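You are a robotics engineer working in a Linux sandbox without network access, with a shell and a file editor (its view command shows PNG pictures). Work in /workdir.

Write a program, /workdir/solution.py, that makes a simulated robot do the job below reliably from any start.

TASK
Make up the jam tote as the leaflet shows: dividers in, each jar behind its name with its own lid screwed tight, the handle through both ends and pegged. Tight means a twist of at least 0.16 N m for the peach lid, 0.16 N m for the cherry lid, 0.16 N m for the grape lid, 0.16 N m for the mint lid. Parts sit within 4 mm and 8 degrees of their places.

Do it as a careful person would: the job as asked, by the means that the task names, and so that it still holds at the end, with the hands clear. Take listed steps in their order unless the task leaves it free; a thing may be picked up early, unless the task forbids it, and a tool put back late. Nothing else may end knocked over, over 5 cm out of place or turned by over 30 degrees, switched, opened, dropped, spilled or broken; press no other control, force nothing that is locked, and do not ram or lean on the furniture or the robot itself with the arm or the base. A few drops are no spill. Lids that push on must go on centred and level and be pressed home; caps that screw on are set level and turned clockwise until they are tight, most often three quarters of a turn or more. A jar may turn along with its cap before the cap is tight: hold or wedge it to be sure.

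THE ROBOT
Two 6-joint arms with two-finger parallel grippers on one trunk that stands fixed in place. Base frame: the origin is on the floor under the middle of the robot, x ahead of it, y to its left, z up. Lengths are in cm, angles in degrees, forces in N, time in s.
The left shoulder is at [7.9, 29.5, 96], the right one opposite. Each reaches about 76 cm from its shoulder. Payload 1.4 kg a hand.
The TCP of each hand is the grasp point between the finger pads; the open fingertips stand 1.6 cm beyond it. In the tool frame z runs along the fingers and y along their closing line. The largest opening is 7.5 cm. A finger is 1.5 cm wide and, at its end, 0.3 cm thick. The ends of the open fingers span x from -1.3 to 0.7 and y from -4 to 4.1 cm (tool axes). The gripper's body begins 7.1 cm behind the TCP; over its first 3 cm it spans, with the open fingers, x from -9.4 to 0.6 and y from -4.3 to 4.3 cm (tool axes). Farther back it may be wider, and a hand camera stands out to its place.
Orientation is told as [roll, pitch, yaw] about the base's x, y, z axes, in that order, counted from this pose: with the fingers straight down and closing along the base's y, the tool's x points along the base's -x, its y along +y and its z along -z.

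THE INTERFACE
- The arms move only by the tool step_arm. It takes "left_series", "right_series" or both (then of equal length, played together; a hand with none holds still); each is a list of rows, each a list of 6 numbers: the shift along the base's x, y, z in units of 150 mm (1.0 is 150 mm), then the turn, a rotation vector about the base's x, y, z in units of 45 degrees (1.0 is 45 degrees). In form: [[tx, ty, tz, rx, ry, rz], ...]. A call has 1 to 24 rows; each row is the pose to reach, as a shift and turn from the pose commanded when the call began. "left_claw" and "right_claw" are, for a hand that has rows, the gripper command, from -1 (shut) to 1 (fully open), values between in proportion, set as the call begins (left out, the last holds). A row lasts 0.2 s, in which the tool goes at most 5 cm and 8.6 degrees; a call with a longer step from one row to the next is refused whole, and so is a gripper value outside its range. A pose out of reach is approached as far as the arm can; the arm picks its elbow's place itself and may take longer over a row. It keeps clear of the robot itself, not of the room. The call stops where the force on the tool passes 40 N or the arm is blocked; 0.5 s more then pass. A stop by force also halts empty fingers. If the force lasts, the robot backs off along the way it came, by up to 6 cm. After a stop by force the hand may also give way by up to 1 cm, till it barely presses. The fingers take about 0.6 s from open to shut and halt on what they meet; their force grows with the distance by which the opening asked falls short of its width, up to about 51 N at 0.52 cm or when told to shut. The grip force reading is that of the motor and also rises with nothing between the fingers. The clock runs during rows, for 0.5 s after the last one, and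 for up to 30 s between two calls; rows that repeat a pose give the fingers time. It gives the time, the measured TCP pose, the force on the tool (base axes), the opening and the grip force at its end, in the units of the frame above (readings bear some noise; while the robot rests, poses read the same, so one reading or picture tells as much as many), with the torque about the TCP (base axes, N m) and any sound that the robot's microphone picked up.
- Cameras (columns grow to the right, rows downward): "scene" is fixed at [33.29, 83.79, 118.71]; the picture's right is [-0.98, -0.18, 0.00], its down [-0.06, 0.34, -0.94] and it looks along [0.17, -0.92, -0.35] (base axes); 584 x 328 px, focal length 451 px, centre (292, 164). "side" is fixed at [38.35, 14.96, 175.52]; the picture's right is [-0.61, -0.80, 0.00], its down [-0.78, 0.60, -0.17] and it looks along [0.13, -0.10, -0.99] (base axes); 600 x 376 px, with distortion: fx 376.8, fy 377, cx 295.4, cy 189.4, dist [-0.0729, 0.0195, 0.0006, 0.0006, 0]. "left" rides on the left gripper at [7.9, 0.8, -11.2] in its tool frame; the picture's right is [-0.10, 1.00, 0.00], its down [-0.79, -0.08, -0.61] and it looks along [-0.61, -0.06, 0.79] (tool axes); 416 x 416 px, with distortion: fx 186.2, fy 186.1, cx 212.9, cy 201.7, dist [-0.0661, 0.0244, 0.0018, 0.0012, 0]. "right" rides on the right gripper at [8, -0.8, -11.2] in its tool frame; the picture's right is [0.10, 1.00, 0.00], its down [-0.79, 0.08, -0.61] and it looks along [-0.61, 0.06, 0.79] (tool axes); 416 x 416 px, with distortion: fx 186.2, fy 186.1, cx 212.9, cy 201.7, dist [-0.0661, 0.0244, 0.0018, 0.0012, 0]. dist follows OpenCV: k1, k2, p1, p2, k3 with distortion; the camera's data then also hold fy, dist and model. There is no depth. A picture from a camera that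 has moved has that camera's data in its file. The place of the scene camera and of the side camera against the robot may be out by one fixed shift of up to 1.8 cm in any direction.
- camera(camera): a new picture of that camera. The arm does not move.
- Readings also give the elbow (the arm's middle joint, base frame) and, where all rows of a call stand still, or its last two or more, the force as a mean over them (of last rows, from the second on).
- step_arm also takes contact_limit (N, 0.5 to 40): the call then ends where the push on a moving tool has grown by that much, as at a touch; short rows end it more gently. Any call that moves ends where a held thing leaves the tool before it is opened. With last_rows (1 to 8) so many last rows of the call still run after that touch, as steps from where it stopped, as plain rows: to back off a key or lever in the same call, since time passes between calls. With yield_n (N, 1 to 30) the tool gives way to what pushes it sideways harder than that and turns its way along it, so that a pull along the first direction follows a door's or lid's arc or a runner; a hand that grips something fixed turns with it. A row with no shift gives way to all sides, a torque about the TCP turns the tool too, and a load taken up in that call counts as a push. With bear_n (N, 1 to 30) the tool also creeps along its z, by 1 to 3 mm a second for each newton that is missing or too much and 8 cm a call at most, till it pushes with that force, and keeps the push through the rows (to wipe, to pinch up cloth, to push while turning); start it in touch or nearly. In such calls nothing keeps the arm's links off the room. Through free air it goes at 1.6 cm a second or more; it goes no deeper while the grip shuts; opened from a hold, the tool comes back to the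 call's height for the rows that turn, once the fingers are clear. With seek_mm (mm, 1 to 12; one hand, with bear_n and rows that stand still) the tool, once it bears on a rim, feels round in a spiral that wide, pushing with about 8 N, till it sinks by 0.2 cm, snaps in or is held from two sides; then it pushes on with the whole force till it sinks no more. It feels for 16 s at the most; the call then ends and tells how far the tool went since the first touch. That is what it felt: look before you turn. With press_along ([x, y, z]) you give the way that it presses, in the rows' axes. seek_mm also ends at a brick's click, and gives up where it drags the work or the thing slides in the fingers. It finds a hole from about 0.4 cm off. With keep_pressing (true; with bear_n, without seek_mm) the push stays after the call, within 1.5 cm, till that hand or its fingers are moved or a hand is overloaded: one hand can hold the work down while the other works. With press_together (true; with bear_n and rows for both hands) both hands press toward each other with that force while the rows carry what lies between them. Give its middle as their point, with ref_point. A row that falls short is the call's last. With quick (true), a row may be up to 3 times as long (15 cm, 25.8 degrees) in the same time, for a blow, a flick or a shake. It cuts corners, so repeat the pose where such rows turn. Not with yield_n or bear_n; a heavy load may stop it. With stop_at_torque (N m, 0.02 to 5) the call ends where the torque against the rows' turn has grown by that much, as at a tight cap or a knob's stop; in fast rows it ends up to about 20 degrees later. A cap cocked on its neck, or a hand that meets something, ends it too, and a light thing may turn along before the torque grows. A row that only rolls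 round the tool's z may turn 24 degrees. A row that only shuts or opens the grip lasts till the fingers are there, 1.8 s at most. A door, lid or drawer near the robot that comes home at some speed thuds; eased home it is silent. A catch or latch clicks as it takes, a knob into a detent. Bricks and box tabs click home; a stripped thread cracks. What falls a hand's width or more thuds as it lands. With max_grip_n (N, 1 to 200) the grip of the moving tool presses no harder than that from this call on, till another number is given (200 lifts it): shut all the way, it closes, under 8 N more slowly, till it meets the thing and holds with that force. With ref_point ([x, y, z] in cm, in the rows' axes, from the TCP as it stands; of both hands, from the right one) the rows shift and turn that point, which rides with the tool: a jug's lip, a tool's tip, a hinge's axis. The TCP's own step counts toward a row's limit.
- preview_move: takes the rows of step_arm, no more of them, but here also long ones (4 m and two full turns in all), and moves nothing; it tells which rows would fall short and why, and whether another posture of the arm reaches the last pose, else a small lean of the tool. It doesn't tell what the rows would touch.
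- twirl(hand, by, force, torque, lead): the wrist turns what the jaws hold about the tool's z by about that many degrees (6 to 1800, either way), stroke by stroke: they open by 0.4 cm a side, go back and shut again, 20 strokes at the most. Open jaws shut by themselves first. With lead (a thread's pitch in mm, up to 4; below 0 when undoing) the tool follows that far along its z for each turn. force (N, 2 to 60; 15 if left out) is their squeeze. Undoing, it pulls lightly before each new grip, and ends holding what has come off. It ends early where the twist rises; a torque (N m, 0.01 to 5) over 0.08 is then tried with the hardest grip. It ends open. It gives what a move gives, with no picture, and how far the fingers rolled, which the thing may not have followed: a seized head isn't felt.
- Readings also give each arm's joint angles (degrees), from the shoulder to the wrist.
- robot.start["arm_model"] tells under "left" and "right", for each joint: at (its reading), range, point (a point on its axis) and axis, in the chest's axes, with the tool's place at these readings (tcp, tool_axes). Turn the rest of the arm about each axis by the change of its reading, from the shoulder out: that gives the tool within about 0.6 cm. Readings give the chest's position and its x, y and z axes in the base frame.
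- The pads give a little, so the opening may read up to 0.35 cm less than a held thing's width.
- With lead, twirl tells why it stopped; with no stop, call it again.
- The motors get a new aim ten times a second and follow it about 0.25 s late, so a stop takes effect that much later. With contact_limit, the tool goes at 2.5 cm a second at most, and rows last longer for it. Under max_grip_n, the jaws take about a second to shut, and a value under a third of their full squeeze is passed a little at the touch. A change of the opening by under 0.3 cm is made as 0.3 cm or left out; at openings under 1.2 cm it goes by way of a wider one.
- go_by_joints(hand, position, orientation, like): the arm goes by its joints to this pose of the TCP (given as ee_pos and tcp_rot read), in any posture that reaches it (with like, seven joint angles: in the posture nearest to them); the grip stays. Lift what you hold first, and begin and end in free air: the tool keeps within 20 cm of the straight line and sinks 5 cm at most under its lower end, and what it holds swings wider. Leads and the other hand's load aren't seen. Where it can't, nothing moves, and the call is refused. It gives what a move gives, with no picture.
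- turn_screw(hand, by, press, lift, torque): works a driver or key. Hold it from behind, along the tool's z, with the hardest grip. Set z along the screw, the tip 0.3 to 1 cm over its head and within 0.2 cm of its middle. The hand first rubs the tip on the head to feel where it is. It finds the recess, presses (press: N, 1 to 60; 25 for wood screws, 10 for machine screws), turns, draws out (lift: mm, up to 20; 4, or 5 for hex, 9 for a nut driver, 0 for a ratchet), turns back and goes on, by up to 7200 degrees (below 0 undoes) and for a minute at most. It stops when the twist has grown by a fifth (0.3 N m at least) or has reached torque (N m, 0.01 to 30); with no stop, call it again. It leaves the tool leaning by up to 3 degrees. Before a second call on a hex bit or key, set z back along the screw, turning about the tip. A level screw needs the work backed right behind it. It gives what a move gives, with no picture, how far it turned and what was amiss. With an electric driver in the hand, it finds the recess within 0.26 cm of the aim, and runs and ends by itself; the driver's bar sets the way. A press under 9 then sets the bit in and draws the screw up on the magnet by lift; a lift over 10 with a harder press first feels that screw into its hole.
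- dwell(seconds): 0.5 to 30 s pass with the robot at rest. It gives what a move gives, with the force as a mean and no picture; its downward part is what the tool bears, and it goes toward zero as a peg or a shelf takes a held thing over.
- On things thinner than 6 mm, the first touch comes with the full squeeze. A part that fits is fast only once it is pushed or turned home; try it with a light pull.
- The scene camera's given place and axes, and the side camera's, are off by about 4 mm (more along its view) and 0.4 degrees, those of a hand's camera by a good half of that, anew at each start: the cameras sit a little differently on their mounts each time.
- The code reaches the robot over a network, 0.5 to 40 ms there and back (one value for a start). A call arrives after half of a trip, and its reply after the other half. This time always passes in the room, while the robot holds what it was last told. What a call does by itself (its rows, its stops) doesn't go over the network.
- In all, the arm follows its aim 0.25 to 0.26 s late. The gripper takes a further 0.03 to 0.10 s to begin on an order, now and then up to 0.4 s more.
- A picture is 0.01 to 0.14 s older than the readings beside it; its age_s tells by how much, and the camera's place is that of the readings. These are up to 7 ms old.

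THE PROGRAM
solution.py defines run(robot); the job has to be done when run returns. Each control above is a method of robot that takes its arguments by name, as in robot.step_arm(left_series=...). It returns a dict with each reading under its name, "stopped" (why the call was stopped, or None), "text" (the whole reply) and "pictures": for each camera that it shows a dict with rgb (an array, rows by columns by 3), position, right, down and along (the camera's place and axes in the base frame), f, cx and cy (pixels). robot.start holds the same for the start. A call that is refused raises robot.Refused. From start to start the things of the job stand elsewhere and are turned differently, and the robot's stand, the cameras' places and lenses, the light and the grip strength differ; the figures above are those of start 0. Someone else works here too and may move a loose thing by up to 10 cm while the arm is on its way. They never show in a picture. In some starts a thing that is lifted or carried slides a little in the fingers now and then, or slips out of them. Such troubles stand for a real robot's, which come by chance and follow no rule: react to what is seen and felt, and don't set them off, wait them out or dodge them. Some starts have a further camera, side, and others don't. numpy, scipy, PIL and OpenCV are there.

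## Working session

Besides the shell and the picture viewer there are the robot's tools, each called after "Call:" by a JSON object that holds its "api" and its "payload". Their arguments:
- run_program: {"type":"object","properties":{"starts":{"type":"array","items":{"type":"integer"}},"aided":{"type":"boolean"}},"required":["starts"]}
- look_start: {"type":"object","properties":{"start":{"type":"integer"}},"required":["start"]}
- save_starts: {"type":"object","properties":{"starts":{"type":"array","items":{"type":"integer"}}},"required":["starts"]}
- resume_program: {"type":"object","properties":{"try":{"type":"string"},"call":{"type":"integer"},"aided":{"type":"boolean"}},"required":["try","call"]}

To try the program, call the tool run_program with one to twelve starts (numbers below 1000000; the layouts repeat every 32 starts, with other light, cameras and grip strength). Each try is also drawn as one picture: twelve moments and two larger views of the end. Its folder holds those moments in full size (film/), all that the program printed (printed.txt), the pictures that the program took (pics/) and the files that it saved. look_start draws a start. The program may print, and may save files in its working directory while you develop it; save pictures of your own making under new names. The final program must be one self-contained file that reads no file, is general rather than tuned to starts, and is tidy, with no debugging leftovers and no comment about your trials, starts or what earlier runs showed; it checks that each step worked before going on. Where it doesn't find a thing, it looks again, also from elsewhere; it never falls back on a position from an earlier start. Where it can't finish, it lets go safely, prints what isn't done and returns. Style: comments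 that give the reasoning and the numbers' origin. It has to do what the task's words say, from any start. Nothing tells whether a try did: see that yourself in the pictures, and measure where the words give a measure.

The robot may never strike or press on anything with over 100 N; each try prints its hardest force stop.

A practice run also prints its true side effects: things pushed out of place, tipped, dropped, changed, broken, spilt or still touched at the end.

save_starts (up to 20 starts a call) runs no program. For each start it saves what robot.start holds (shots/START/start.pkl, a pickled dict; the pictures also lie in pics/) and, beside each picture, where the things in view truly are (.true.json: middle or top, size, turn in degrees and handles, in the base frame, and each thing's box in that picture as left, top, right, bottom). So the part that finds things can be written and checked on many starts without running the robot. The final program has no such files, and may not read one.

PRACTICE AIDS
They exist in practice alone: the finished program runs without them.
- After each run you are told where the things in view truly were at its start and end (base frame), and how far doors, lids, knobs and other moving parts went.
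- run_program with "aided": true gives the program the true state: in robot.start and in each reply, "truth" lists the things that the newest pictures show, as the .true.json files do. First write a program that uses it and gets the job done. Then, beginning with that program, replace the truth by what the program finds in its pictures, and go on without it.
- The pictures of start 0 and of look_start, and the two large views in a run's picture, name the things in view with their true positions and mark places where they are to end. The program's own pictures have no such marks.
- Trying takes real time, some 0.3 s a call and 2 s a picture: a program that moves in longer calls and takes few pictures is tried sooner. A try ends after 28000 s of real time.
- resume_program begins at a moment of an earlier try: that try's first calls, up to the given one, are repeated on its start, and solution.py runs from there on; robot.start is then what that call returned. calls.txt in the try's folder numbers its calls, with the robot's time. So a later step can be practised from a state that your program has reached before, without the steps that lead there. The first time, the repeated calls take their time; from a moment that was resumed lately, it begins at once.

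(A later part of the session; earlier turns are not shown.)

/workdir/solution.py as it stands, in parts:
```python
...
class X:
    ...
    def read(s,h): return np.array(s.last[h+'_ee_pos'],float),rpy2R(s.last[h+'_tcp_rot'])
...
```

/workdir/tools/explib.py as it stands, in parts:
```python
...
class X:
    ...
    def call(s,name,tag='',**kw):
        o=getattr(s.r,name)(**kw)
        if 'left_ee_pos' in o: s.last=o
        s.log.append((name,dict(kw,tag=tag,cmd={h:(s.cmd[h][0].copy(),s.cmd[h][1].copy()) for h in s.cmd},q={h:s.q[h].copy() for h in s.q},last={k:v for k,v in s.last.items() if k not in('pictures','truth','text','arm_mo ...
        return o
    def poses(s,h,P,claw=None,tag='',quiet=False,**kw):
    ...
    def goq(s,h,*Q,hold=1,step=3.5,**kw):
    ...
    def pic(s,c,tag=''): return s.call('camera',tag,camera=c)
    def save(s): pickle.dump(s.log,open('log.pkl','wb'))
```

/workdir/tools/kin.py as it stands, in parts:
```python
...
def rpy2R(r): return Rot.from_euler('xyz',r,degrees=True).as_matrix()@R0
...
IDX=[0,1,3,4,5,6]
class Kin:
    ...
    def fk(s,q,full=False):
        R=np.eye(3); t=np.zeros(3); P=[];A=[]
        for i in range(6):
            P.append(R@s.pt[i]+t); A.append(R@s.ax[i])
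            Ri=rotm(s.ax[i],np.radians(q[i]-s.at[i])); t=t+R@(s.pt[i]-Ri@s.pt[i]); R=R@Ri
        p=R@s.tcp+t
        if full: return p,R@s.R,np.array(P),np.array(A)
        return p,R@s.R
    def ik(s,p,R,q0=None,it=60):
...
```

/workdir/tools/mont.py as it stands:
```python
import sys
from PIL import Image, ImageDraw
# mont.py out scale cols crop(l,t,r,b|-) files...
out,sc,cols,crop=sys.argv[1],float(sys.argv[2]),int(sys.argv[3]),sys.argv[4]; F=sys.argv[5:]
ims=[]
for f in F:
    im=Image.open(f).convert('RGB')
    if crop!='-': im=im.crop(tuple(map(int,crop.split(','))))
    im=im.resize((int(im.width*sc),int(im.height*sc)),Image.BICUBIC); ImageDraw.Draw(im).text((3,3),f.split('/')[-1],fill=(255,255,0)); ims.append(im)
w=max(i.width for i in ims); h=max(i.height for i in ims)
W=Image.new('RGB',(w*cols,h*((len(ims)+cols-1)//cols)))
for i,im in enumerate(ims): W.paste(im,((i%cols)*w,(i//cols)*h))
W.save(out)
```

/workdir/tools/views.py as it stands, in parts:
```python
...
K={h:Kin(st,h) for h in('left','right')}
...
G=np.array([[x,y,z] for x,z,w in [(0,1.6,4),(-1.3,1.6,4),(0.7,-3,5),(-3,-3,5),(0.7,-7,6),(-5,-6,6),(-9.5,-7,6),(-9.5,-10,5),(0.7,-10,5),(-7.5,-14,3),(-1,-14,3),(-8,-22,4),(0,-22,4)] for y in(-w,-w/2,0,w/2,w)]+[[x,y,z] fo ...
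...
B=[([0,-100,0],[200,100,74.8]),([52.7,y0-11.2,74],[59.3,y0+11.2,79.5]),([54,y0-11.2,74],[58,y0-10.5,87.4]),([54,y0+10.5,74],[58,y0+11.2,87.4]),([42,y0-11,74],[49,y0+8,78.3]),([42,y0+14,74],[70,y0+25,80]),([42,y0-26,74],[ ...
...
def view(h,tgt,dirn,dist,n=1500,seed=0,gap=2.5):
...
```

View /workdir/tmp/a.png

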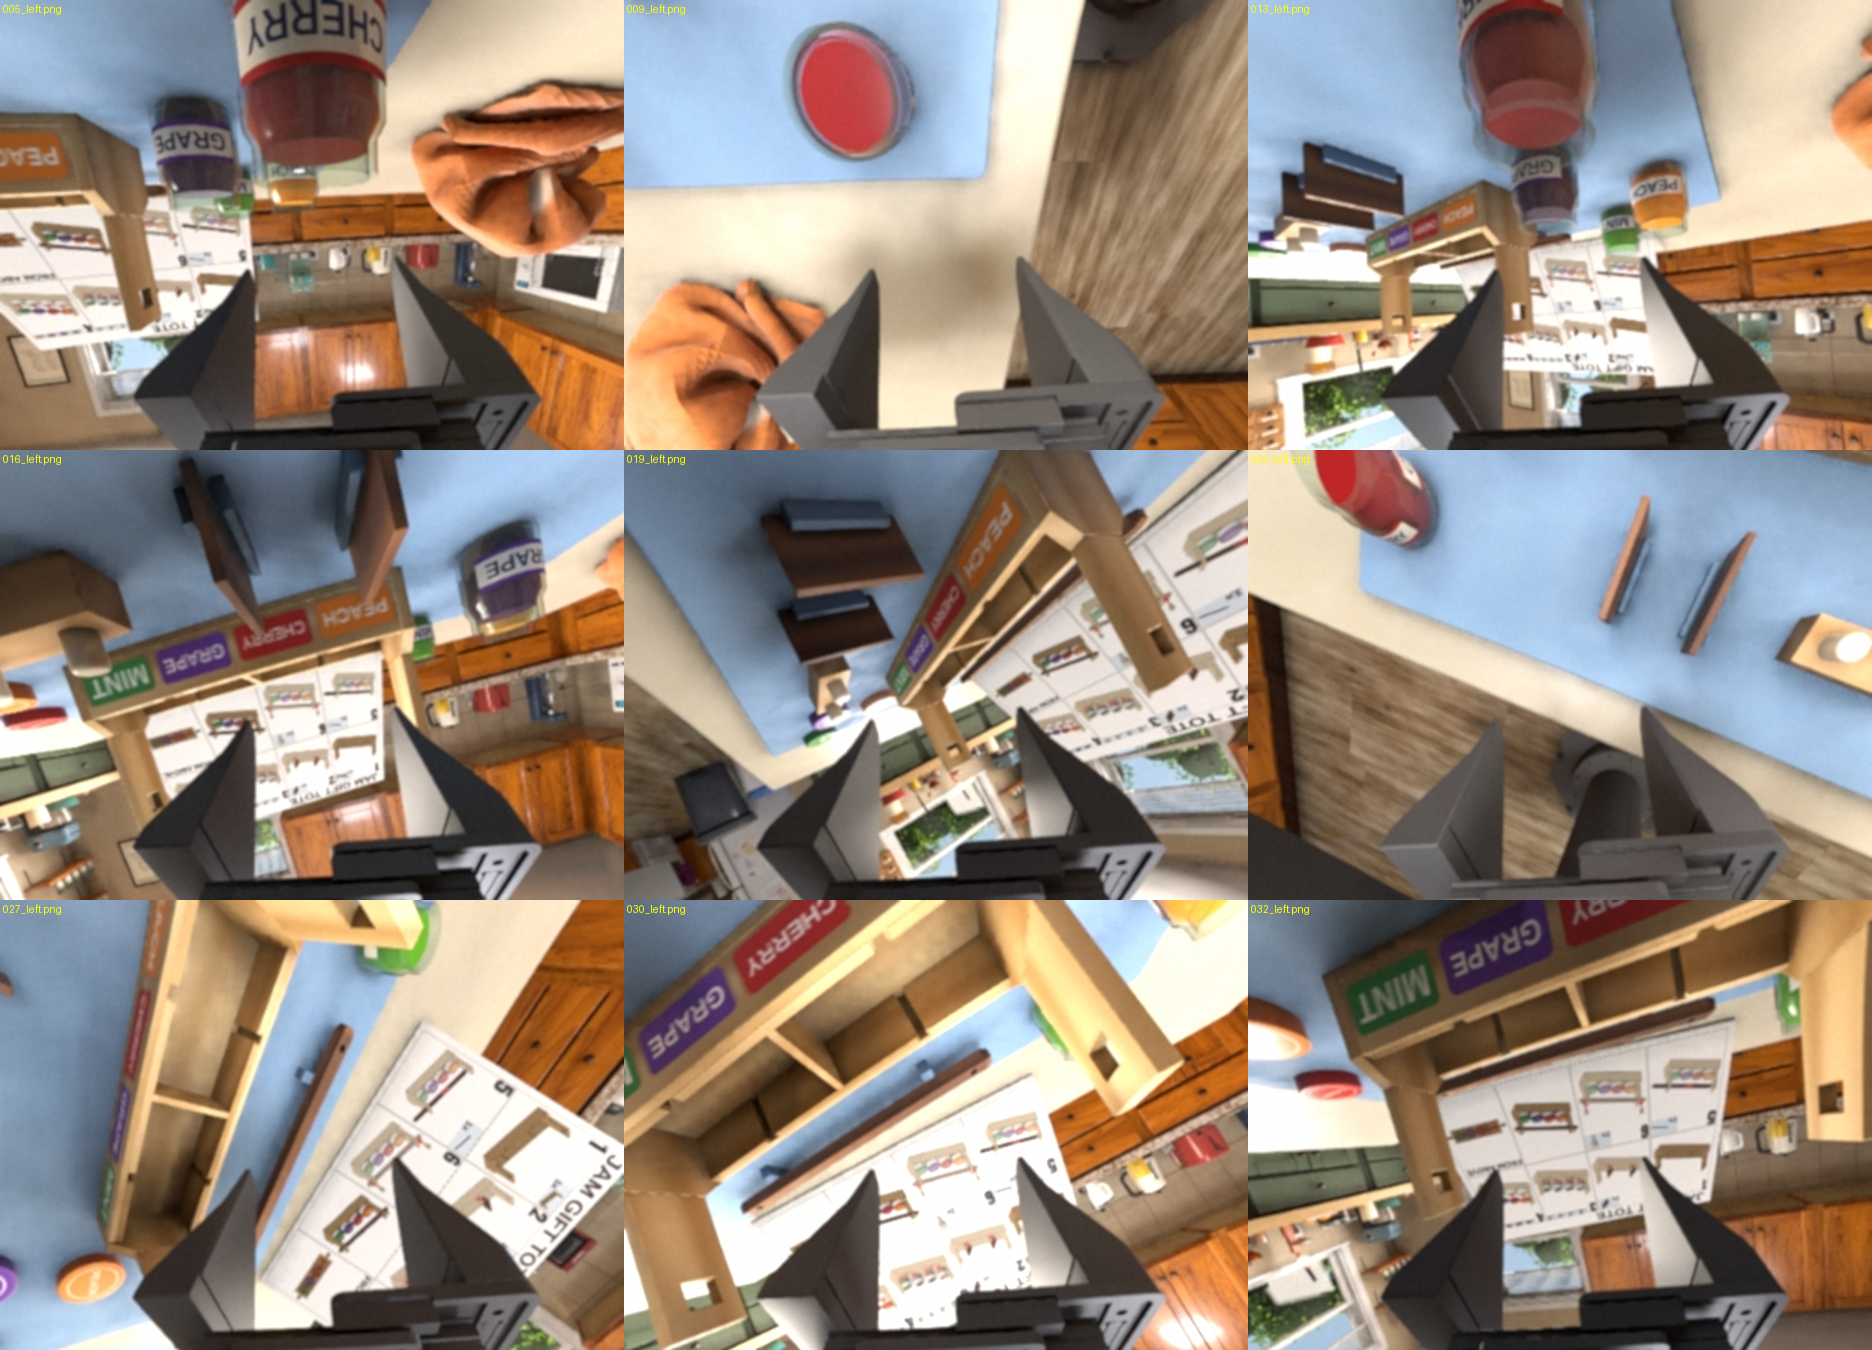

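View /workdir/tmp/b.png

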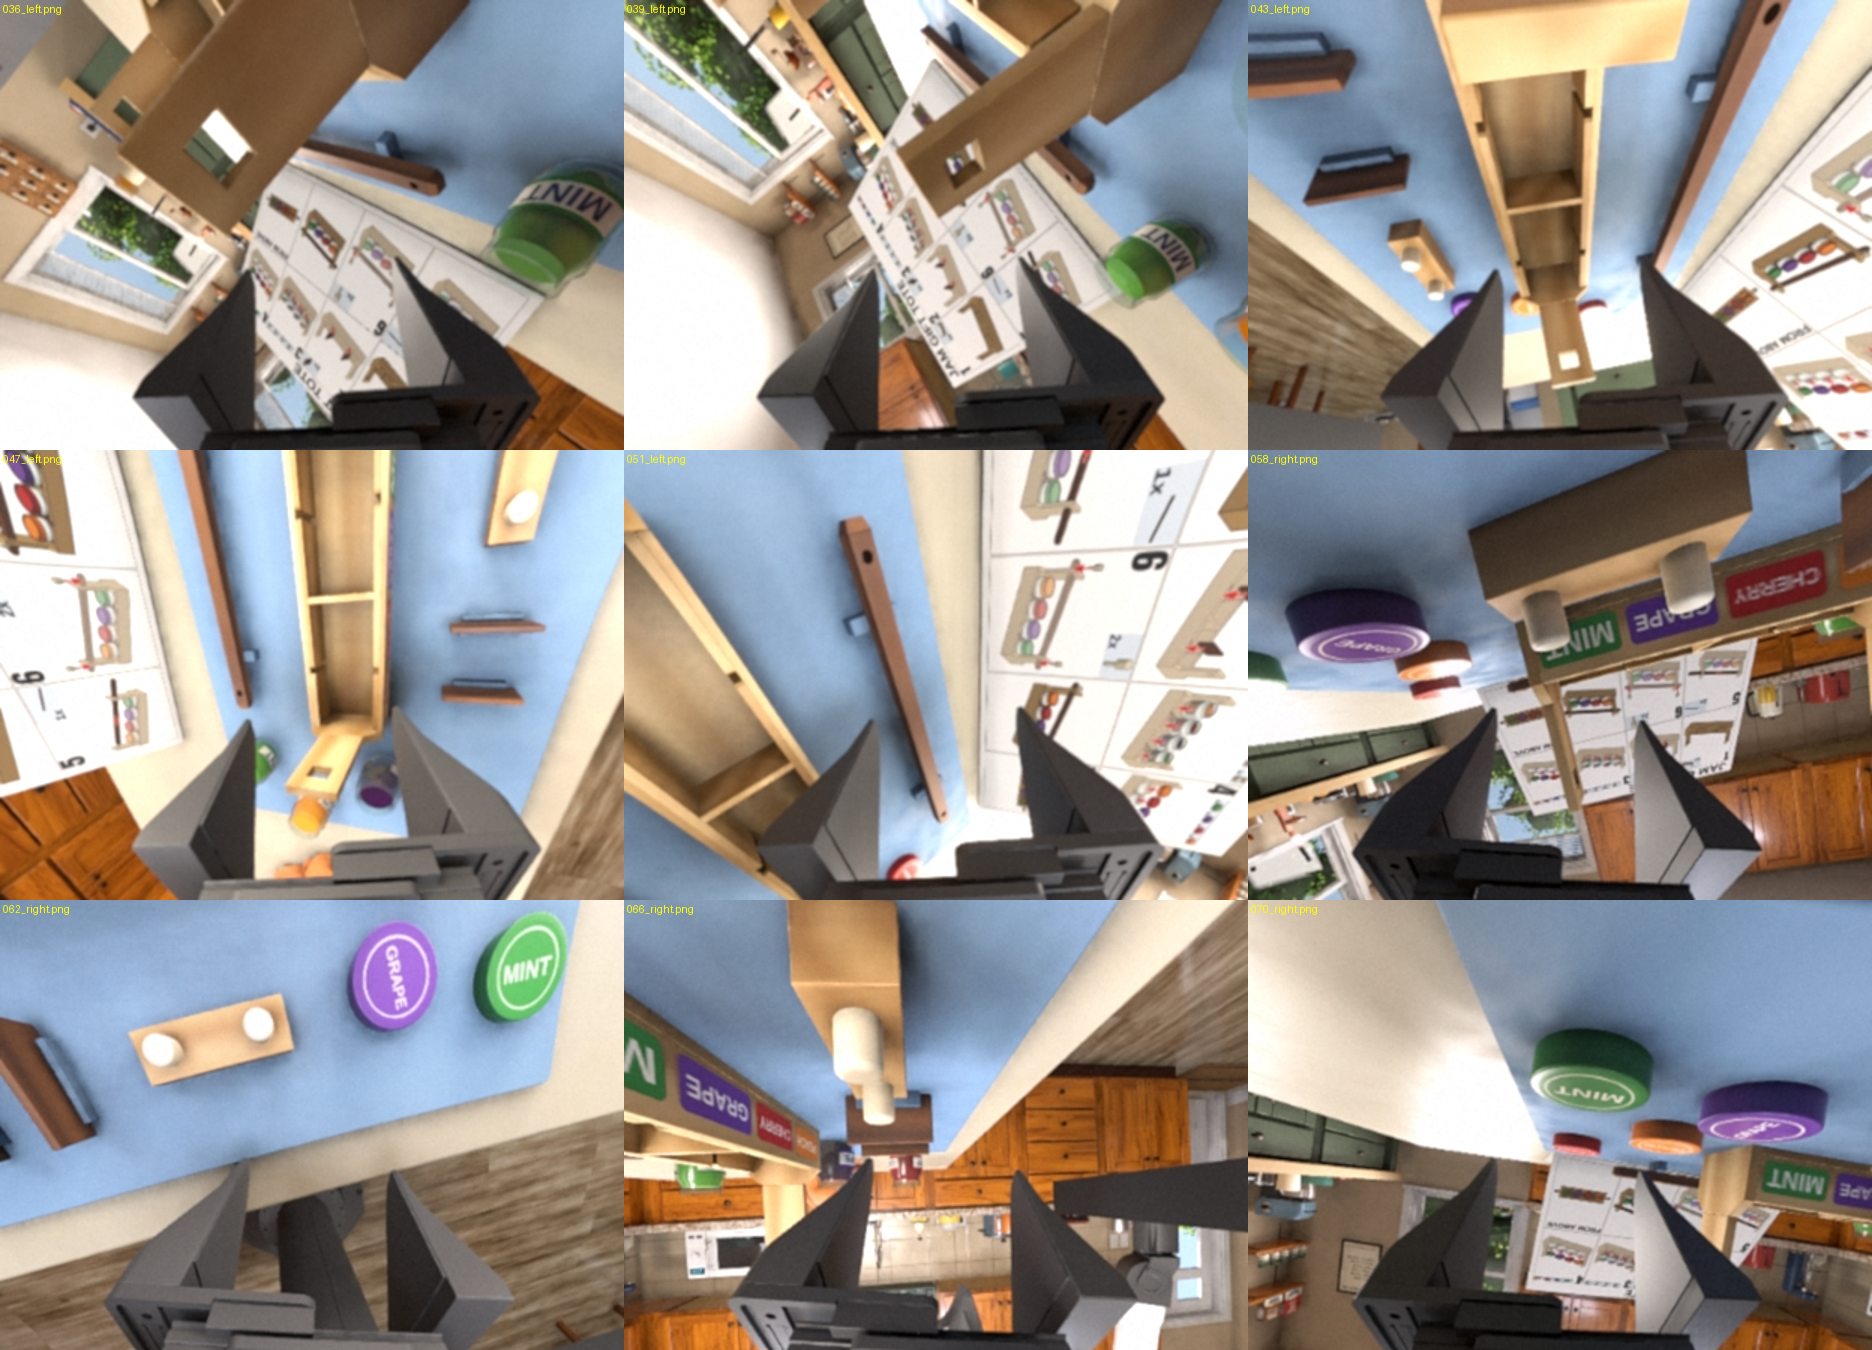

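View /workdir/tmp/c.png

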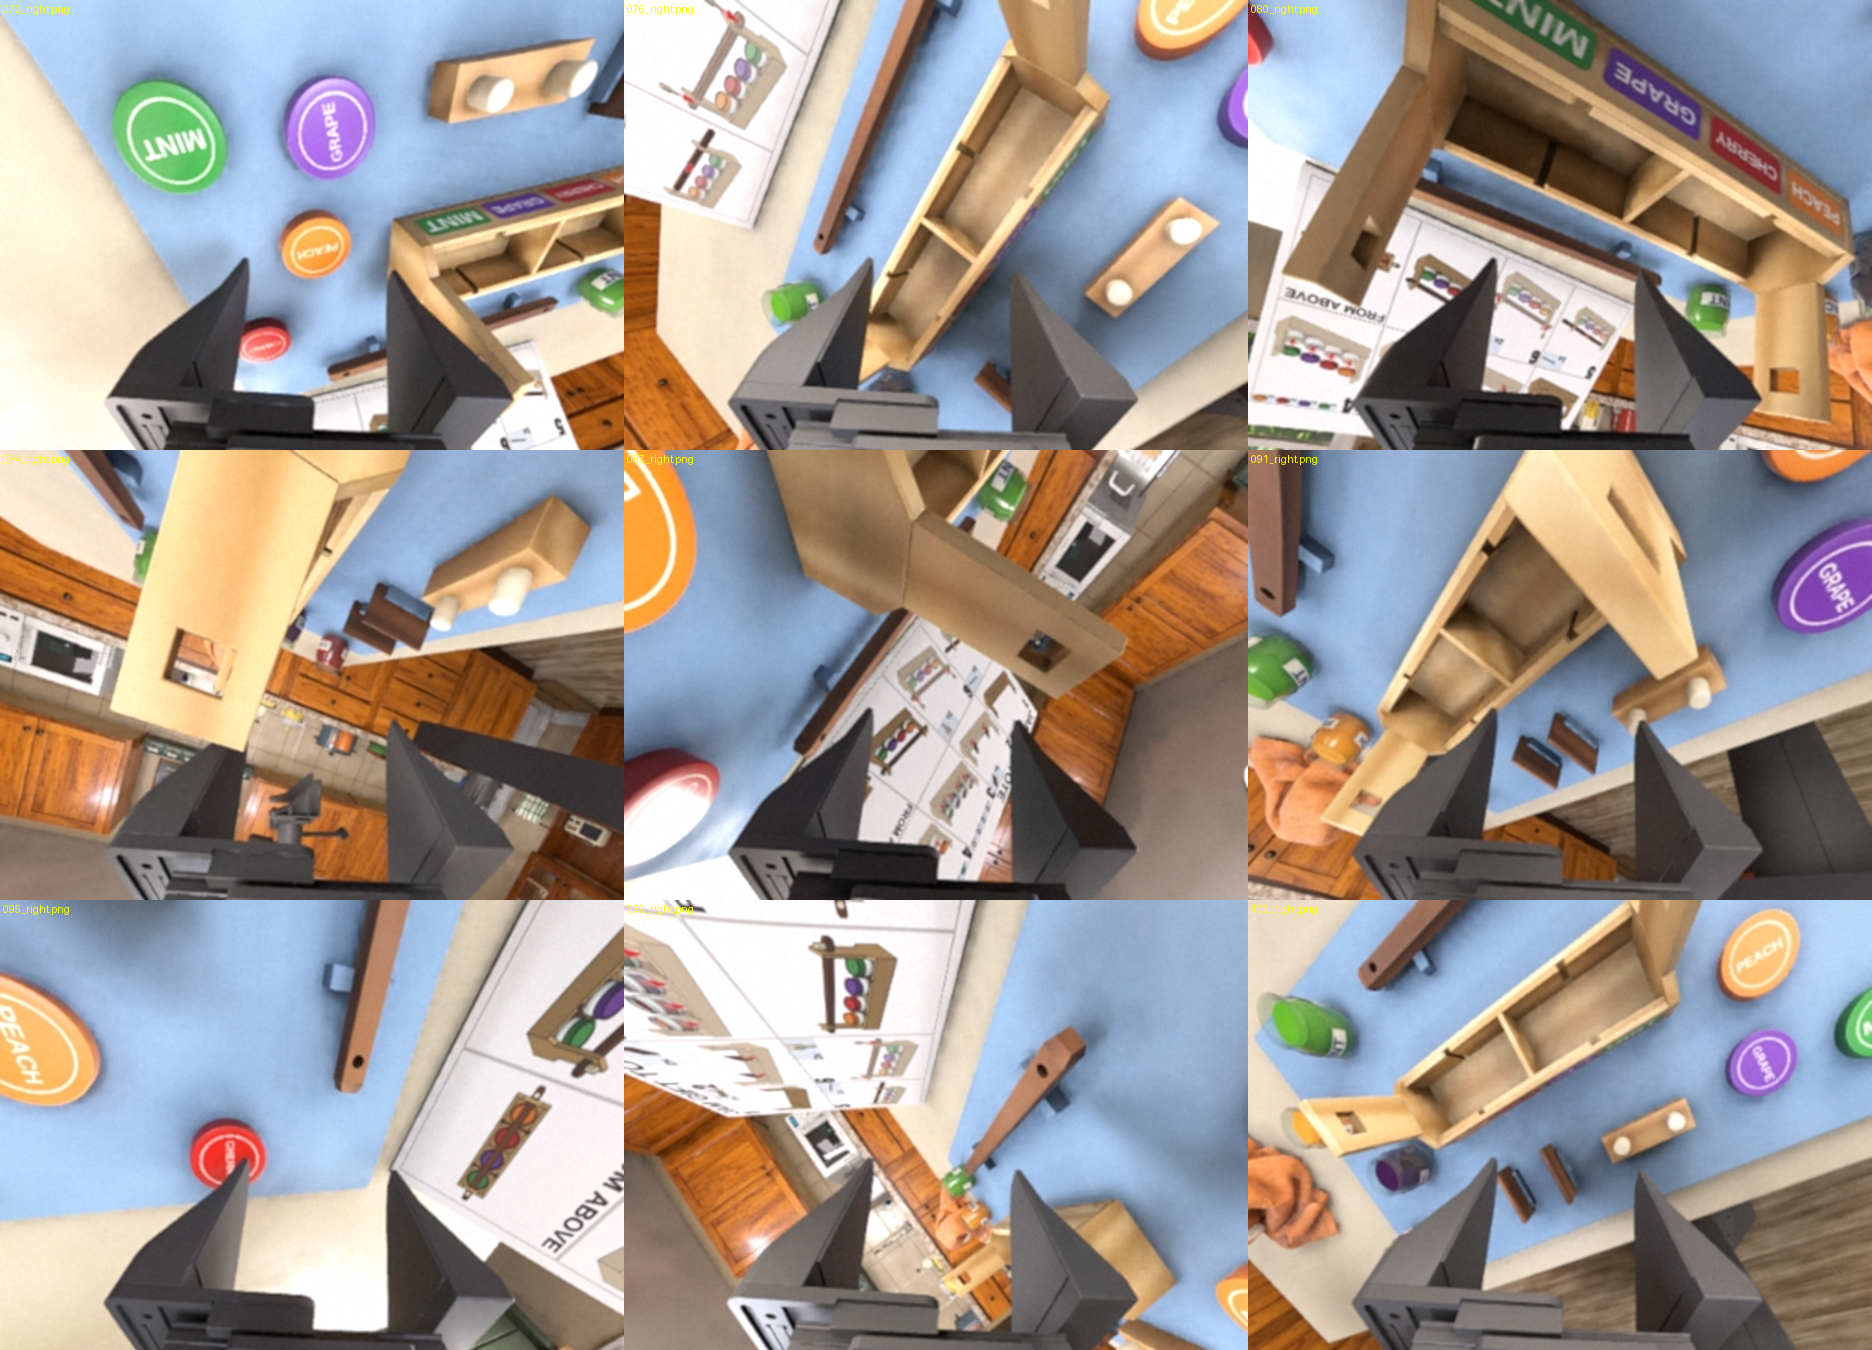

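```bash
cd /workdir; cat > tmp/gv.py <<'E'
import sys; sys.path.insert(0,'/workdir/tools')
from views import *
import views
# right gripper shown to the left camera
out=[]
for rp,rr in [([38,-6,92],[0,0,0]),([38,-6,92],[0,0,95]),([38,-6,92],[0,0,150]),([38,-6,92],[0,0,-45])]:
    R=rpy2R(rr); p=np.array(rp,float)
    q,e=K['right'].ik(p,R,[30,30,90,60,90,0]); print(q.round(),e,file=sys.stderr)
    P=p+G@R.T
    views.B[:]=views.B[:10]+[(P.min(0),P.max(0)+[0,0,10])]
    for d in ([0,-1,0],[0.6,-1,.3]):
        out.append(([round(float(v),1) for v in q],view('left',p+R@[-2,0,-4],d,18,gap=3)))
print('GV=',out)
E
python3 tmp/gv.py > tmp/gv.txt
cat tools/kin.py tools/explib.py tmp/gv.txt > solution.py; cat >> solution.py <<'E'
def run(robot):
    x=X(robot)
    HOME=[-25,5,90,70,90,-25]
    x.goq('right',HOME)
    h='left'; k=x.K[h]
    q0=k.ik(np.array([54,8,92.]),rpy2R([0,-40,0]),[20,50,70,50,90,0])[0]
    x.goq(h,q0-[0,20,0,0,0,0],q0); x.pic(h)
    for a in list(np.arange(0,2.01,.25))+list(np.arange(1.75,-2.01,-.25))+list(np.arange(-1.75,2.01,.25)):
        x.goq(h,q0+a*np.array([1,1,1,1,1,1]),tag='tri',quiet=True)
    for rep in range(6):
        sg=np.random.default_rng(rep).choice([-1,1],6)
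        x.goq(h,q0+3*sg,tag='far',quiet=True)
        x.goq(h,q0,tag='plain',quiet=True); x.pic(h,'plain')
        P=[k.fk(q0+a*sg*(-1)**i) for i,a in enumerate([1.6,1.35,1.1,.9,.7,.5,.3,0]) for _ in range(2)]
        x.poses(h,P,tag='degauss',quiet=True); x.pic(h,'degauss')
    x.call('dwell',seconds=3)
    x.goq(h,q0-[0,20,0,0,0,0],HOME)
    for qr,ql in GV:
        if ql is None: continue
        if np.abs(x.q['right']-qr).max()>1:
            x.goq('left',np.array(ql)-[30,10,0,0,0,0]); x.goq('right',qr,claw=1)
        x.goq('left',ql); x.pic('left','grip'); x.pic('scene')
        x.goq('right',qr,claw=-0.9,hold=4); x.pic('left','grip'); x.goq('right',qr,claw=1,hold=4)
    x.goq('left',x.q['left']-[30,10,0,0,0,0]); x.goq('right',HOME)
    x.goq('left',k.ik(np.array([42,22,86.]),rpy2R([0,-10,0]),[20,50,70,50,90,0])[0])
    for c in (1,.5,.2,-.2,-.6,-.9,-1):
        x.goq('left',x.q['left'],claw=c,hold=4); x.pic('left','claw')
    x.save()
E
```

```text
[33. 38. 67. 75. 90. 33.] 1.9726361314075437e-05
left [40. -6. 96.] d [-0.01 -1.   -0.  ] 23.0 [33.3  5.6 92.9] [  80.    3. -176.] [  21.   12.  161.  -61.   27. -113.]
left [40. -6. 96.] d [ 0.45 -0.86  0.24] 21.4 [41.8  5.6 94.3] [-88. -22.  27.] [ 14.  28. 140. -75.  41.  66.]
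[ 42.  35.  72.  73.  90. -53.] 0.00035045709001074455
left [37.82568851 -4.0076106  96.        ] d [-0. -1. -0.] 26.5 [ 36.9  10.2 102.2] [  94.  -53. -161.] [ 13. -11. 158. -61.  36. -34.]
left [37.82568851 -4.0076106  96.        ] d [ 0.5  -0.84  0.23] 24.5 [37.8 10.8 93. ] [-85. -20.  31.] [  7.  20. 155. -77.  40.  64.]
[  43.   26.   86.   68.   90. -107.] 6.26526486942262e-05
left [36.26794919 -5.         96.        ] d [-0.   -1.   -0.01] 27.8 [ 35.2  10.4 102.1] [  99.  -42. -159.] [ 18. -11. 167. -75.  44. -41.]
left [36.26794919 -5.         96.        ] d [ 0.5  -0.84  0.23] 24.5 [36.3  9.8 93. ] [-85. -20.  31.] [ 10.  18. 158. -79.  43.  64.]
[31. 31. 78. 71. 90. 76.] 0.00035970106992511917
left [39.41421356 -7.41421356 96.        ] d [ 0. -1.  0.] 29.1 [ 40.    9.4 102.1] [  68.  -73. -142.] [ 11.  -5. 139. -31.  29. -27.]
left [39.41421356 -7.41421356 96.        ] d [ 0.5  -0.83  0.26] 28.4 [36.  10.5 95.1] [-86. -53.  40.] [ 15.   2. 166. -74.  59.  35.]
```

Call:
{"api": "run_program", "payload": {"starts": [0]}}

```text
start 0: the program crashed; ended at 47 s after 48 calls; force stops 0; side effects: none; picture: runs/006_start0/film.png
truly, at the start (base frame, cm): divider middle [45.5, 13.5, 76.4], turned -90.0 degrees; divider middle [45.5, 8.5, 76.4], turned -90.0 degrees; peach jam jar middle [61.0, 28.5, 77.4], turned -90.0 degrees; cherry jam jar middle [45.0, 28.5, 77.4], turned -90.0 degrees; grape jam jar middle [53.0, 23.0, 77.4], turned -90.0 degrees; mint jam jar middle [67.5, 22.5, 77.4], turned -90.0 degrees; handle bar middle [67.5, 2.0, 76.6], turned -90.0 degrees; handle peg middle [45.5, 2.2, 76.6], turned -90.0 degrees; handle peg middle [45.5, -2.2, 76.6], turned -90.0 degrees; peach lid middle [53.0, -11.0, 75.4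], turned -90.0 degrees; cherry lid middle [61.0, -16.5, 75.4], turned -90.0 degrees; grape lid middle [46.4, -9.5, 75.4], turned -173.0 degrees; mint lid middle [45.5, -16.8, 75.4], turned -90.0 degrees; wooden tote middle [56.0, 6.0, 81.1], turned -90.0 degrees; prep board middle [56.0, 6.0, 75.4], turned -90.0 degrees; orange t-shirt middle [61.1, 49.3, 77.2], its own corners (two of the hem, then the upper outer ends) [[61.6, 41.4, 74.1], [60.7, 48.6, 74.1], [70.9, 54.2, 74.1], [53.4, 43.8, 74.1]], the middle of its top edge [63.3, 57.7, 74.5], 21% lying open
truly, at the end (base frame, cm): divider middle [45.5, 13.5, 76.4], turned -90.0 degrees; divider middle [45.5, 8.5, 76.4], turned -90.0 degrees; peach jam jar middle [61.0, 28.5, 77.4], turned -90.0 degrees; cherry jam jar middle [45.0, 28.5, 77.4], turned -90.0 degrees; grape jam jar middle [53.0, 23.0, 77.4], turned -90.0 degrees; mint jam jar middle [67.5, 22.5, 77.4], turned -90.0 degrees; handle bar middle [67.5, 2.0, 76.6], turned -90.0 degrees; handle peg middle [45.5, 2.2, 76.6], turned -90.0 degrees; handle peg middle [45.5, -2.2, 76.6], turned -90.0 degrees; peach lid middle [53.0, -11.0, 75.4], turned -90.0 degrees; cherry lid middle [61.0, -16.5, 75.4], turned -90.0 degrees; grape lid middle [46.4, -9.5, 75.4], turned -173.0 degrees; mint lid middle [45.5, -16.8, 75.4], turned -90.0 degrees; wooden tote middle [56.0, 6.0, 81.1], turned -90.0 degrees; prep board middle [56.0, 6.0, 75.4], turned -90.0 degrees; jam tote leaflet middle [87.5, 0.1, 87.3], turned -99.0 degrees
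 right cmd [ 33.86 -45.04 101.9 ] [ -6.5 -13.6   0.8] -> [34.01, -44.84, 101.64] [-5.6, -12.6, 0.0] F [1.3, 0.1, 0.7] gap 7.51 0.1 t 3.0
 left cmd [54.  8. 92.] [ -0. -40.   0.] -> [53.52, 8.25, 92.86] [0.0, -39.8, -0.7] F [-1.3, 0.4, 0.0] gap 7.51 0.1 t 6.7
Traceback (most recent call last):
  File "solution.py", line 96, in run
    x.poses(h,P,tag='degauss',quiet=True); x.pic(h,'degauss')
    ~~~~~~~^^^^^^^^^^^^^^^^^^^^^^^^^^^^^^
  File "solution.py", line 58, in poses
    o=s.call('step_arm',tag,**kw)
  File "solution.py", line 48, in call
    o=getattr(s.r,name)(**kw)
Refused: row 3 steps farther than a row can; nothing moved
```

```bash
cd /workdir; python3 - <<'E'
s=open('solution.py').read()
s=s.replace("P=[k.fk(q0+a*sg*(-1)**i) for i,a in enumerate([1.6,1.35,1.1,.9,.7,.5,.3,0]) for _ in range(2)]",
"A=[0]+[a*(-1)**i for i,a in enumerate([1.4,1.2,1.0,.8,.6,.45,.3,0])]; P=[k.fk(q0+sg*v) for a,b in zip(A,A[1:]) for v in ((a+b)/2,b,b)]")
s=s.replace("def run(robot):\n    x=X(robot)\n","def run(robot):\n    x=X(robot)\n    try: go(x)\n    finally: x.save()\ndef go(x):\n")
open('solution.py','w').write(s)
E
```

```text
(no output)
```

Call:
{"api": "run_program", "payload": {"starts": [0]}}

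```text
start 0: the program ran to its end; ended at 207 s after 150 calls; force stops 0; side effects: none; picture: runs/007_start0/film.png
truly, at the start (base frame, cm): divider middle [45.5, 13.5, 76.4], turned -90.0 degrees; divider middle [45.5, 8.5, 76.4], turned -90.0 degrees; peach jam jar middle [61.0, 28.5, 77.4], turned -90.0 degrees; cherry jam jar middle [45.0, 28.5, 77.4], turned -90.0 degrees; grape jam jar middle [53.0, 23.0, 77.4], turned -90.0 degrees; mint jam jar middle [67.5, 22.5, 77.4], turned -90.0 degrees; handle bar middle [67.5, 2.0, 76.6], turned -90.0 degrees; handle peg middle [45.5, 2.2, 76.6], turned -90.0 degrees; handle peg middle [45.5, -2.2, 76.6], turned -90.0 degrees; peach lid middle [53.0, -11.0, 75.4], turned -90.0 degrees; cherry lid middle [61.0, -16.5, 75.4], turned -90.0 degrees; grape lid middle [46.4, -9.5, 75.4], turned -173.0 degrees; mint lid middle [45.5, -16.8, 75.4], turned -90.0 degrees; wooden tote middle [56.0, 6.0, 81.1], turned -90.0 degrees; prep board middle [56.0, 6.0, 75.4], turned -90.0 degrees; orange t-shirt middle [61.1, 49.3, 77.2], its own corners (two of the hem, then the upper outer ends) [[61.6, 41.4, 74.1], [60.7, 48.6, 74.1], [70.9, 54.2, 74.1], [53.4, 43.8, 74.1]], the middle of its top edge [63.3, 57.7, 74.5], 21% lying open
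truly, at the end (base frame, cm): divider middle [45.5, 13.5, 76.4], turned -90.0 degrees; divider middle [45.5, 8.5, 76.4], turned -90.0 degrees; peach jam jar middle [61.0, 28.5, 77.4], turned -90.0 degrees; cherry jam jar middle [45.0, 28.5, 77.4], turned -90.0 degrees; grape jam jar middle [53.0, 23.0, 77.4], turned -90.0 degrees; mint jam jar middle [67.5, 22.5, 77.4], turned -90.0 degrees; handle bar middle [67.5, 2.0, 76.6], turned -90.0 degrees; handle peg middle [45.5, 2.2, 76.6], turned -90.0 degrees; handle peg middle [45.5, -2.2, 76.6], turned -90.0 degrees; peach lid middle [53.0, -11.0, 75.4], turned -90.0 degrees; cherry lid middle [61.0, -16.5, 75.4], turned -90.0 degrees; grape lid middle [46.4, -9.5, 75.4], turned -173.0 degrees; mint lid middle [45.5, -16.8, 75.4], turned -90.0 degrees; wooden tote middle [56.0, 6.0, 81.1], turned -90.0 degrees; prep board middle [56.0, 6.0, 75.4], turned -90.0 degrees; orange t-shirt middle [61.1, 49.3, 77.2], its own corners (two of the hem, then the upper outer ends) [[61.6, 41.4, 74.1], [60.7, 48.6, 74.1], [70.9, 54.2, 74.1], [53.4, 43.8, 74.1]], the middle of its top edge [63.3, 57.7, 74.5], 21% lying open
.   92.02] [ -0.  -0. 150.] -> [37.99, -6.16, 91.26] [1.1, -0.9, 149.4] F [1.0, 1.8, -0.1] gap 7.45 0.0 t 164.1
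 left cmd [ 44.19  28.63 108.15] [  86.6  -65.6 -129.3] -> [44.17, 28.39, 107.14] [85.5, -67.4, -128.0] F [-0.1, -0.1, -1.4] gap 7.51 0.2 t 167.4
 right cmd [38.02 -5.95 92.02] [  0.1  -0.  -45. ] -> [37.68, -5.89, 92.29] [0.8, 0.2, -43.7] F [-2.7, -1.0, -1.1] gap 7.45 0.1 t 174.1
 left cmd [ 39.96   9.41 102.12] [  68.   -73.3 -141.9] -> [39.7, 9.54, 102.23] [69.1, -73.3, -142.6] F [-1.6, 0.4, 0.0] gap 7.51 0.1 t 176.2
 right cmd [38.02 -5.95 92.02] [  0.1  -0.  -45. ] -> [37.77, -5.85, 92.33] [0.8, 0.2, -44.2] F [-2.7, -0.8, -0.2] gap 0.31 0.0 t 178.2
 right cmd [38.02 -5.95 92.02] [  0.1  -0.  -45. ] -> [37.79, -5.85, 92.34] [0.9, 0.2, -44.4] F [-2.2, -1.9, -0.9] gap 7.48 0.1 t 180.1
 left cmd [35.99 10.49 95.13] [-85.7 -53.   39.9] -> [36.31, 10.56, 95.21] [-85.0, -54.1, 38.9] F [0.9, 0.2, 0.8] gap 7.51 0.0 t 182.6
 right cmd [38.02 -5.95 92.02] [  0.1  -0.  -45. ] -> [37.81, -5.86, 92.33] [0.9, 0.2, -44.4] F [-2.2, -1.9, -0.5] gap 0.34 0.2 t 184.5
 right cmd [38.02 -5.95 92.02] [  0.1  -0.  -45. ] -> [37.84, -5.84, 92.33] [1.0, 0.2, -44.4] F [-2.6, -0.3, 0.5] gap 7.51 0.0 t 186.4
 left cmd [ 41.4   28.01 100.72] [-101.3  -57.7   82.7] -> [41.68, 27.66, 100.42] [-99.7, -58.1, 80.7] F [1.5, 0.4, -0.3] gap 7.51 0.2 t 188.3
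 right cmd [ 33.86 -45.04 101.9 ] [ -6.5 -13.6   0.8] -> [34.13, -44.93, 101.8] [-6.0, -12.8, -0.4] F [2.4, -0.3, 0.8] gap 7.51 0.0 t 191.7
 left cmd [42. 22. 86.] [ -0. -10.  -0.] -> [42.05, 21.94, 86.35] [-1.4, -11.2, 1.2] F [-2.9, 0.9, -0.5] gap 7.51 0.1 t 195.2
 left cmd [42. 22. 86.] [ -0. -10.  -0.] -> [41.87, 22.04, 86.28] [-1.0, -10.7, 1.1] F [-1.8, 0.5, -0.6] gap 7.51 0.0 t 196.7
 left cmd [42. 22. 86.] [ -0. -10.  -0.] -> [41.89, 22.04, 86.29] [-1.0, -10.7, 0.9] F [-1.8, 1.3, -0.2] gap 5.61 0.0 t 198.4
 left cmd [42. 22. 86.] [ -0. -10.  -0.] -> [41.9, 22.03, 86.3] [-1.0, -10.7, 0.8] F [-1.9, 0.4, -0.5] gap 4.49 0.1 t 200.2
 left cmd [42. 22. 86.] [ -0. -10.  -0.] -> [41.92, 22.04, 86.31] [-0.9, -10.8, 0.8] F [-2.7, 0.5, 0.2] gap 2.99 0.1 t 201.9
 left cmd [42. 22. 86.] [ -0. -10.  -0.] -> [41.95, 22.06, 86.35] [-0.8, -10.8, 0.8] F [-3.2, 0.7, -0.3] gap 1.5 0.0 t 203.6
 left cmd [42. 22. 86.] [ -0. -10.  -0.] -> [41.97, 22.07, 86.35] [-0.7, -10.8, 0.8] F [-1.3, 0.9, -0.4] gap 0.41 0.0 t 205.3
 left cmd [42. 22. 86.] [ -0. -10.  -0.] -> [41.98, 22.09, 86.35] [-0.6, -10.9, 0.8] F [-0.8, 1.0, 1.0] gap 0.0 39.3 t 206.8
```

```bash
cd /workdir; d=$(ls -d runs/* | tail -1); python3 - $d <<'E'
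import sys; sys.path.insert(0,'tools')
from kin import *
import pickle
np.set_printoptions(suppress=True,linewidth=200,precision=2)
L=pickle.load(open(sys.argv[1]+'/log.pkl','rb'))
k=Kin(L[0][2],'left'); q0=None
for n,a,o in L[1:]:
    if n in('step_arm','dwell') and (a['tag'] in('tri','plain','degauss','far') or n=='dwell'):
        qr=k.ik(np.array(o['left_ee_pos']),rpy2R(o['left_tcp_rot']),a['q']['left'])[0]
        if q0 is None: q0=a['q']['left']; print(q0)
        print(a['tag'],np.round(a['q']['left']-q0,2)[0],np.array(o['left_joint angles'])[IDX]-q0,o['left_ft_force'])
E
```

```text
[ 28.4   34.6   78.76  30.21 107.8   22.5 ]
tri 0.0 [-0.2  -1.4   1.04  0.69 -0.5  -0.6 ] [-1.0, 1.2, 0.4]
tri 0.25 [-0.   -1.4   1.04  0.69 -0.5  -0.4 ] [-1.5, 1.5, -0.2]
tri 0.5 [ 0.1  -1.1   1.04  0.69 -0.5  -0.2 ] [-0.9, 0.5, 0.4]
tri 0.75 [ 0.5  -0.9   1.04  0.69  0.1   0.3 ] [-1.0, 1.0, 0.9]
tri 1.0 [ 0.8  -0.5   1.04  0.69  0.5   0.4 ] [-0.1, 1.1, 0.0]
tri 1.25 [ 0.8  -0.4   1.04  0.69  0.5   0.4 ] [0.9, 0.9, 0.5]
tri 1.5 [1.1  0.2  1.04 0.79 0.5  0.6 ] [-0.7, -0.4, 0.8]
tri 1.75 [1.3  0.3  1.14 0.79 0.7  1.1 ] [0.2, 0.0, 0.9]
tri 2.0 [1.5  0.7  1.64 0.79 1.   1.2 ] [-0.5, 0.5, 0.1]
tri 1.75 [1.5  0.7  1.64 0.79 1.   1.2 ] [-0.3, 0.7, 0.0]
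tri 1.5 [1.4  0.7  1.64 0.79 1.   1.2 ] [-1.2, 1.0, -0.1]
tri 1.25 [1.3  0.7  1.64 0.79 1.   1.1 ] [-0.6, 1.4, 0.5]
tri 1.0 [1.2  0.7  1.64 0.79 1.   1.1 ] [0.0, 0.3, 0.4]
tri 0.75 [1.   0.6  1.64 0.79 0.9  1.1 ] [-1.4, 0.7, -0.2]
tri 0.5 [0.9  0.6  1.64 0.79 0.9  1.1 ] [-0.7, 0.1, -0.4]
tri 0.25 [0.6  0.6  1.54 0.79 0.7  0.8 ] [-0.7, 0.2, -0.1]
tri 0.0 [0.4  0.6  1.34 0.79 0.6  0.6 ] [-0.4, 0.1, -1.0]
tri -0.25 [0.2  0.6  1.04 0.69 0.4  0.3 ] [-0.7, 1.0, -1.3]
tri -0.5 [-0.3   0.6   0.84  0.59 -0.1   0.1 ] [-1.1, -0.2, -0.1]
tri -0.75 [-0.3   0.6   0.44  0.39 -0.1   0.1 ] [0.1, 0.6, -0.6]
tri -1.0 [-0.6   0.5  -0.06  0.29 -0.3  -0.2 ] [0.2, 0.1, -1.4]
tri -1.25 [-1.    0.5  -0.66  0.29 -0.8  -0.7 ] [0.1, -0.8, -1.3]
tri -1.5 [-1.1   0.5  -0.66 -0.31 -1.   -1.  ] [-0.2, -0.8, -0.3]
tri -1.75 [-1.5   0.3  -0.66 -0.61 -1.4  -1.1 ] [0.2, 0.4, -1.9]
tri -2.0 [-1.7   0.1  -0.86 -0.91 -1.5  -1.4 ] [0.8, -0.6, -1.5]
tri -1.75 [-1.6   0.1  -0.86 -1.01 -1.5  -1.4 ] [1.1, -0.3, -0.5]
tri -1.5 [-1.5   0.1  -0.96 -0.91 -1.4  -1.3 ] [-0.4, -0.1, -1.3]
tri -1.25 [-1.4   0.1  -0.96 -0.91 -1.4  -1.3 ] [0.3, -0.1, -1.8]
tri -1.0 [-1.3   0.1  -0.96 -0.91 -1.4  -1.3 ] [1.4, -0.5, 0.1]
tri -0.75 [-1.1   0.1  -0.86 -0.91 -1.4  -1.2 ] [1.6, -0.8, 0.2]
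tri -0.5 [-0.8   0.1  -0.66 -0.91 -1.3  -1.1 ] [1.8, -1.3, -0.6]
tri -0.25 [-0.6   0.1  -0.66 -0.91 -1.1  -1.  ] [1.5, -0.6, 0.6]
tri -0.0 [-0.2   0.1  -0.66 -0.91 -0.5  -0.5 ] [1.5, -0.6, 0.9]
tri 0.25 [-0.1   0.1  -0.36 -0.91 -0.4  -0.4 ] [1.5, -0.8, 1.8]
tri 0.5 [ 0.2   0.1   0.04 -0.91 -0.3  -0.2 ] [0.6, -0.2, -0.5]
tri 0.75 [ 0.4   0.2   0.24 -0.21 -0.2  -0.1 ] [0.0, 0.9, 0.4]
tri 1.0 [ 0.8   0.2   0.24 -0.01  0.5   0.4 ] [0.4, -0.3, 0.3]
tri 1.25 [0.9  0.2  0.84 0.09 0.5  0.5 ] [-1.6, 0.5, -0.5]
tri 1.5 [1.1  0.2  1.04 0.19 0.5  0.6 ] [0.2, -0.3, 1.1]
tri 1.75 [1.3  0.2  1.14 0.79 0.9  1.1 ] [0.2, 0.3, 0.5]
tri 2.0 [1.5  0.4  1.14 0.99 0.9  1.3 ] [-0.8, 0.4, 0.3]
far 3.0 [ 2.8   1.3   2.34 -1.81 -2.3  -2.1 ] [0.1, -0.4, 0.6]
plain -0.0 [ 0.1   1.2   1.24 -1.01 -0.8  -0.7 ] [-0.3, -0.1, -1.3]
degauss 0.0 [-0.    0.7   0.54 -0.31 -0.    0.1 ] [-0.3, 0.1, -0.8]
far -3.0 [-2.9   1.3   2.64  1.69 -2.6  -2.2 ] [-0.3, -0.4, 0.1]
plain -0.0 [-0.2   1.1   1.24  0.99 -1.   -1.  ] [0.3, 0.6, -0.9]
degauss 0.0 [-0.    0.8   0.54  0.09 -0.1   0.  ] [0.7, -0.2, -0.1]
far 3.0 [ 2.5  -1.7  -1.96 -1.71 -2.8   2.1 ] [-0.1, -0.2, -0.4]
plain -0.0 [-0.   -1.5  -0.26 -1.31 -0.9   0.4 ] [0.3, 0.0, -0.2]
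degauss 0.0 [-0.    0.2  -0.06 -0.01 -0.1   0.  ] [0.6, 0.4, -0.2]
far 3.0 [ 2.8  -1.2  -1.46 -2.31 -2.2   2.4 ] [-0.2, 0.0, -1.2]
plain -0.0 [ 0.1  -1.1  -0.46 -1.21 -1.1   0.7 ] [0.8, -0.5, 0.7]
degauss 0.0 [-0.   -0.5   0.54 -0.21 -0.   -0.1 ] [0.2, -0.6, -0.5]
far 3.0 [3.   2.2  1.94 2.19 2.1  2.2 ] [-0.8, 0.0, -0.6]
plain -0.0 [0.2  1.9  1.94 0.49 0.8  0.7 ] [1.2, -0.5, -1.1]
degauss 0.0 [-0.    0.7   0.04 -0.01 -0.1   0.1 ] [0.8, 0.1, -0.5]
far 3.0 [ 2.8   1.8  -1.96  1.79 -2.4   2.2 ] [-1.8, 1.4, 0.2]
plain 0.0 [-0.    1.7  -1.16  1.29 -1.    0.8 ] [3.3, -1.1, -0.2]
degauss 0.0 [-0.1   0.9   0.34  0.29 -0.1   0.1 ] [0.6, -0.9, 0.0]
 0.0 [-0.1   0.9   0.24  0.29 -0.1   0.  ] [1.2, -0.3, -1.4]
```

```bash
cd /workdir
P=runs/007_start0/pics; ls $P/*left.png | xargs -n1 basename | tr '\n' ' '; F=($(ls $P/*left.png)); python3 tools/mont.py tmp/a.png 1.5 4 58,0,358,260 ${F[@]:14:16}
```

```text
000_left.png 004_left.png 055_left.png 058_left.png 061_left.png 064_left.png 067_left.png 070_left.png 073_left.png 076_left.png 079_left.png 082_left.png 085_left.png 088_left.png 096_left.png 099_left.png 103_left.png 106_left.png 112_left.png 115_left.png 119_left.png 122_left.png 128_left.png 131_left.png 134_left.png 137_left.png 144_left.png 147_left.png 150_left.png 153_left.png 160_left.png 162_left.png 164_left.png 166_left.png 168_left.png 170_left.png 173_left.png 
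```

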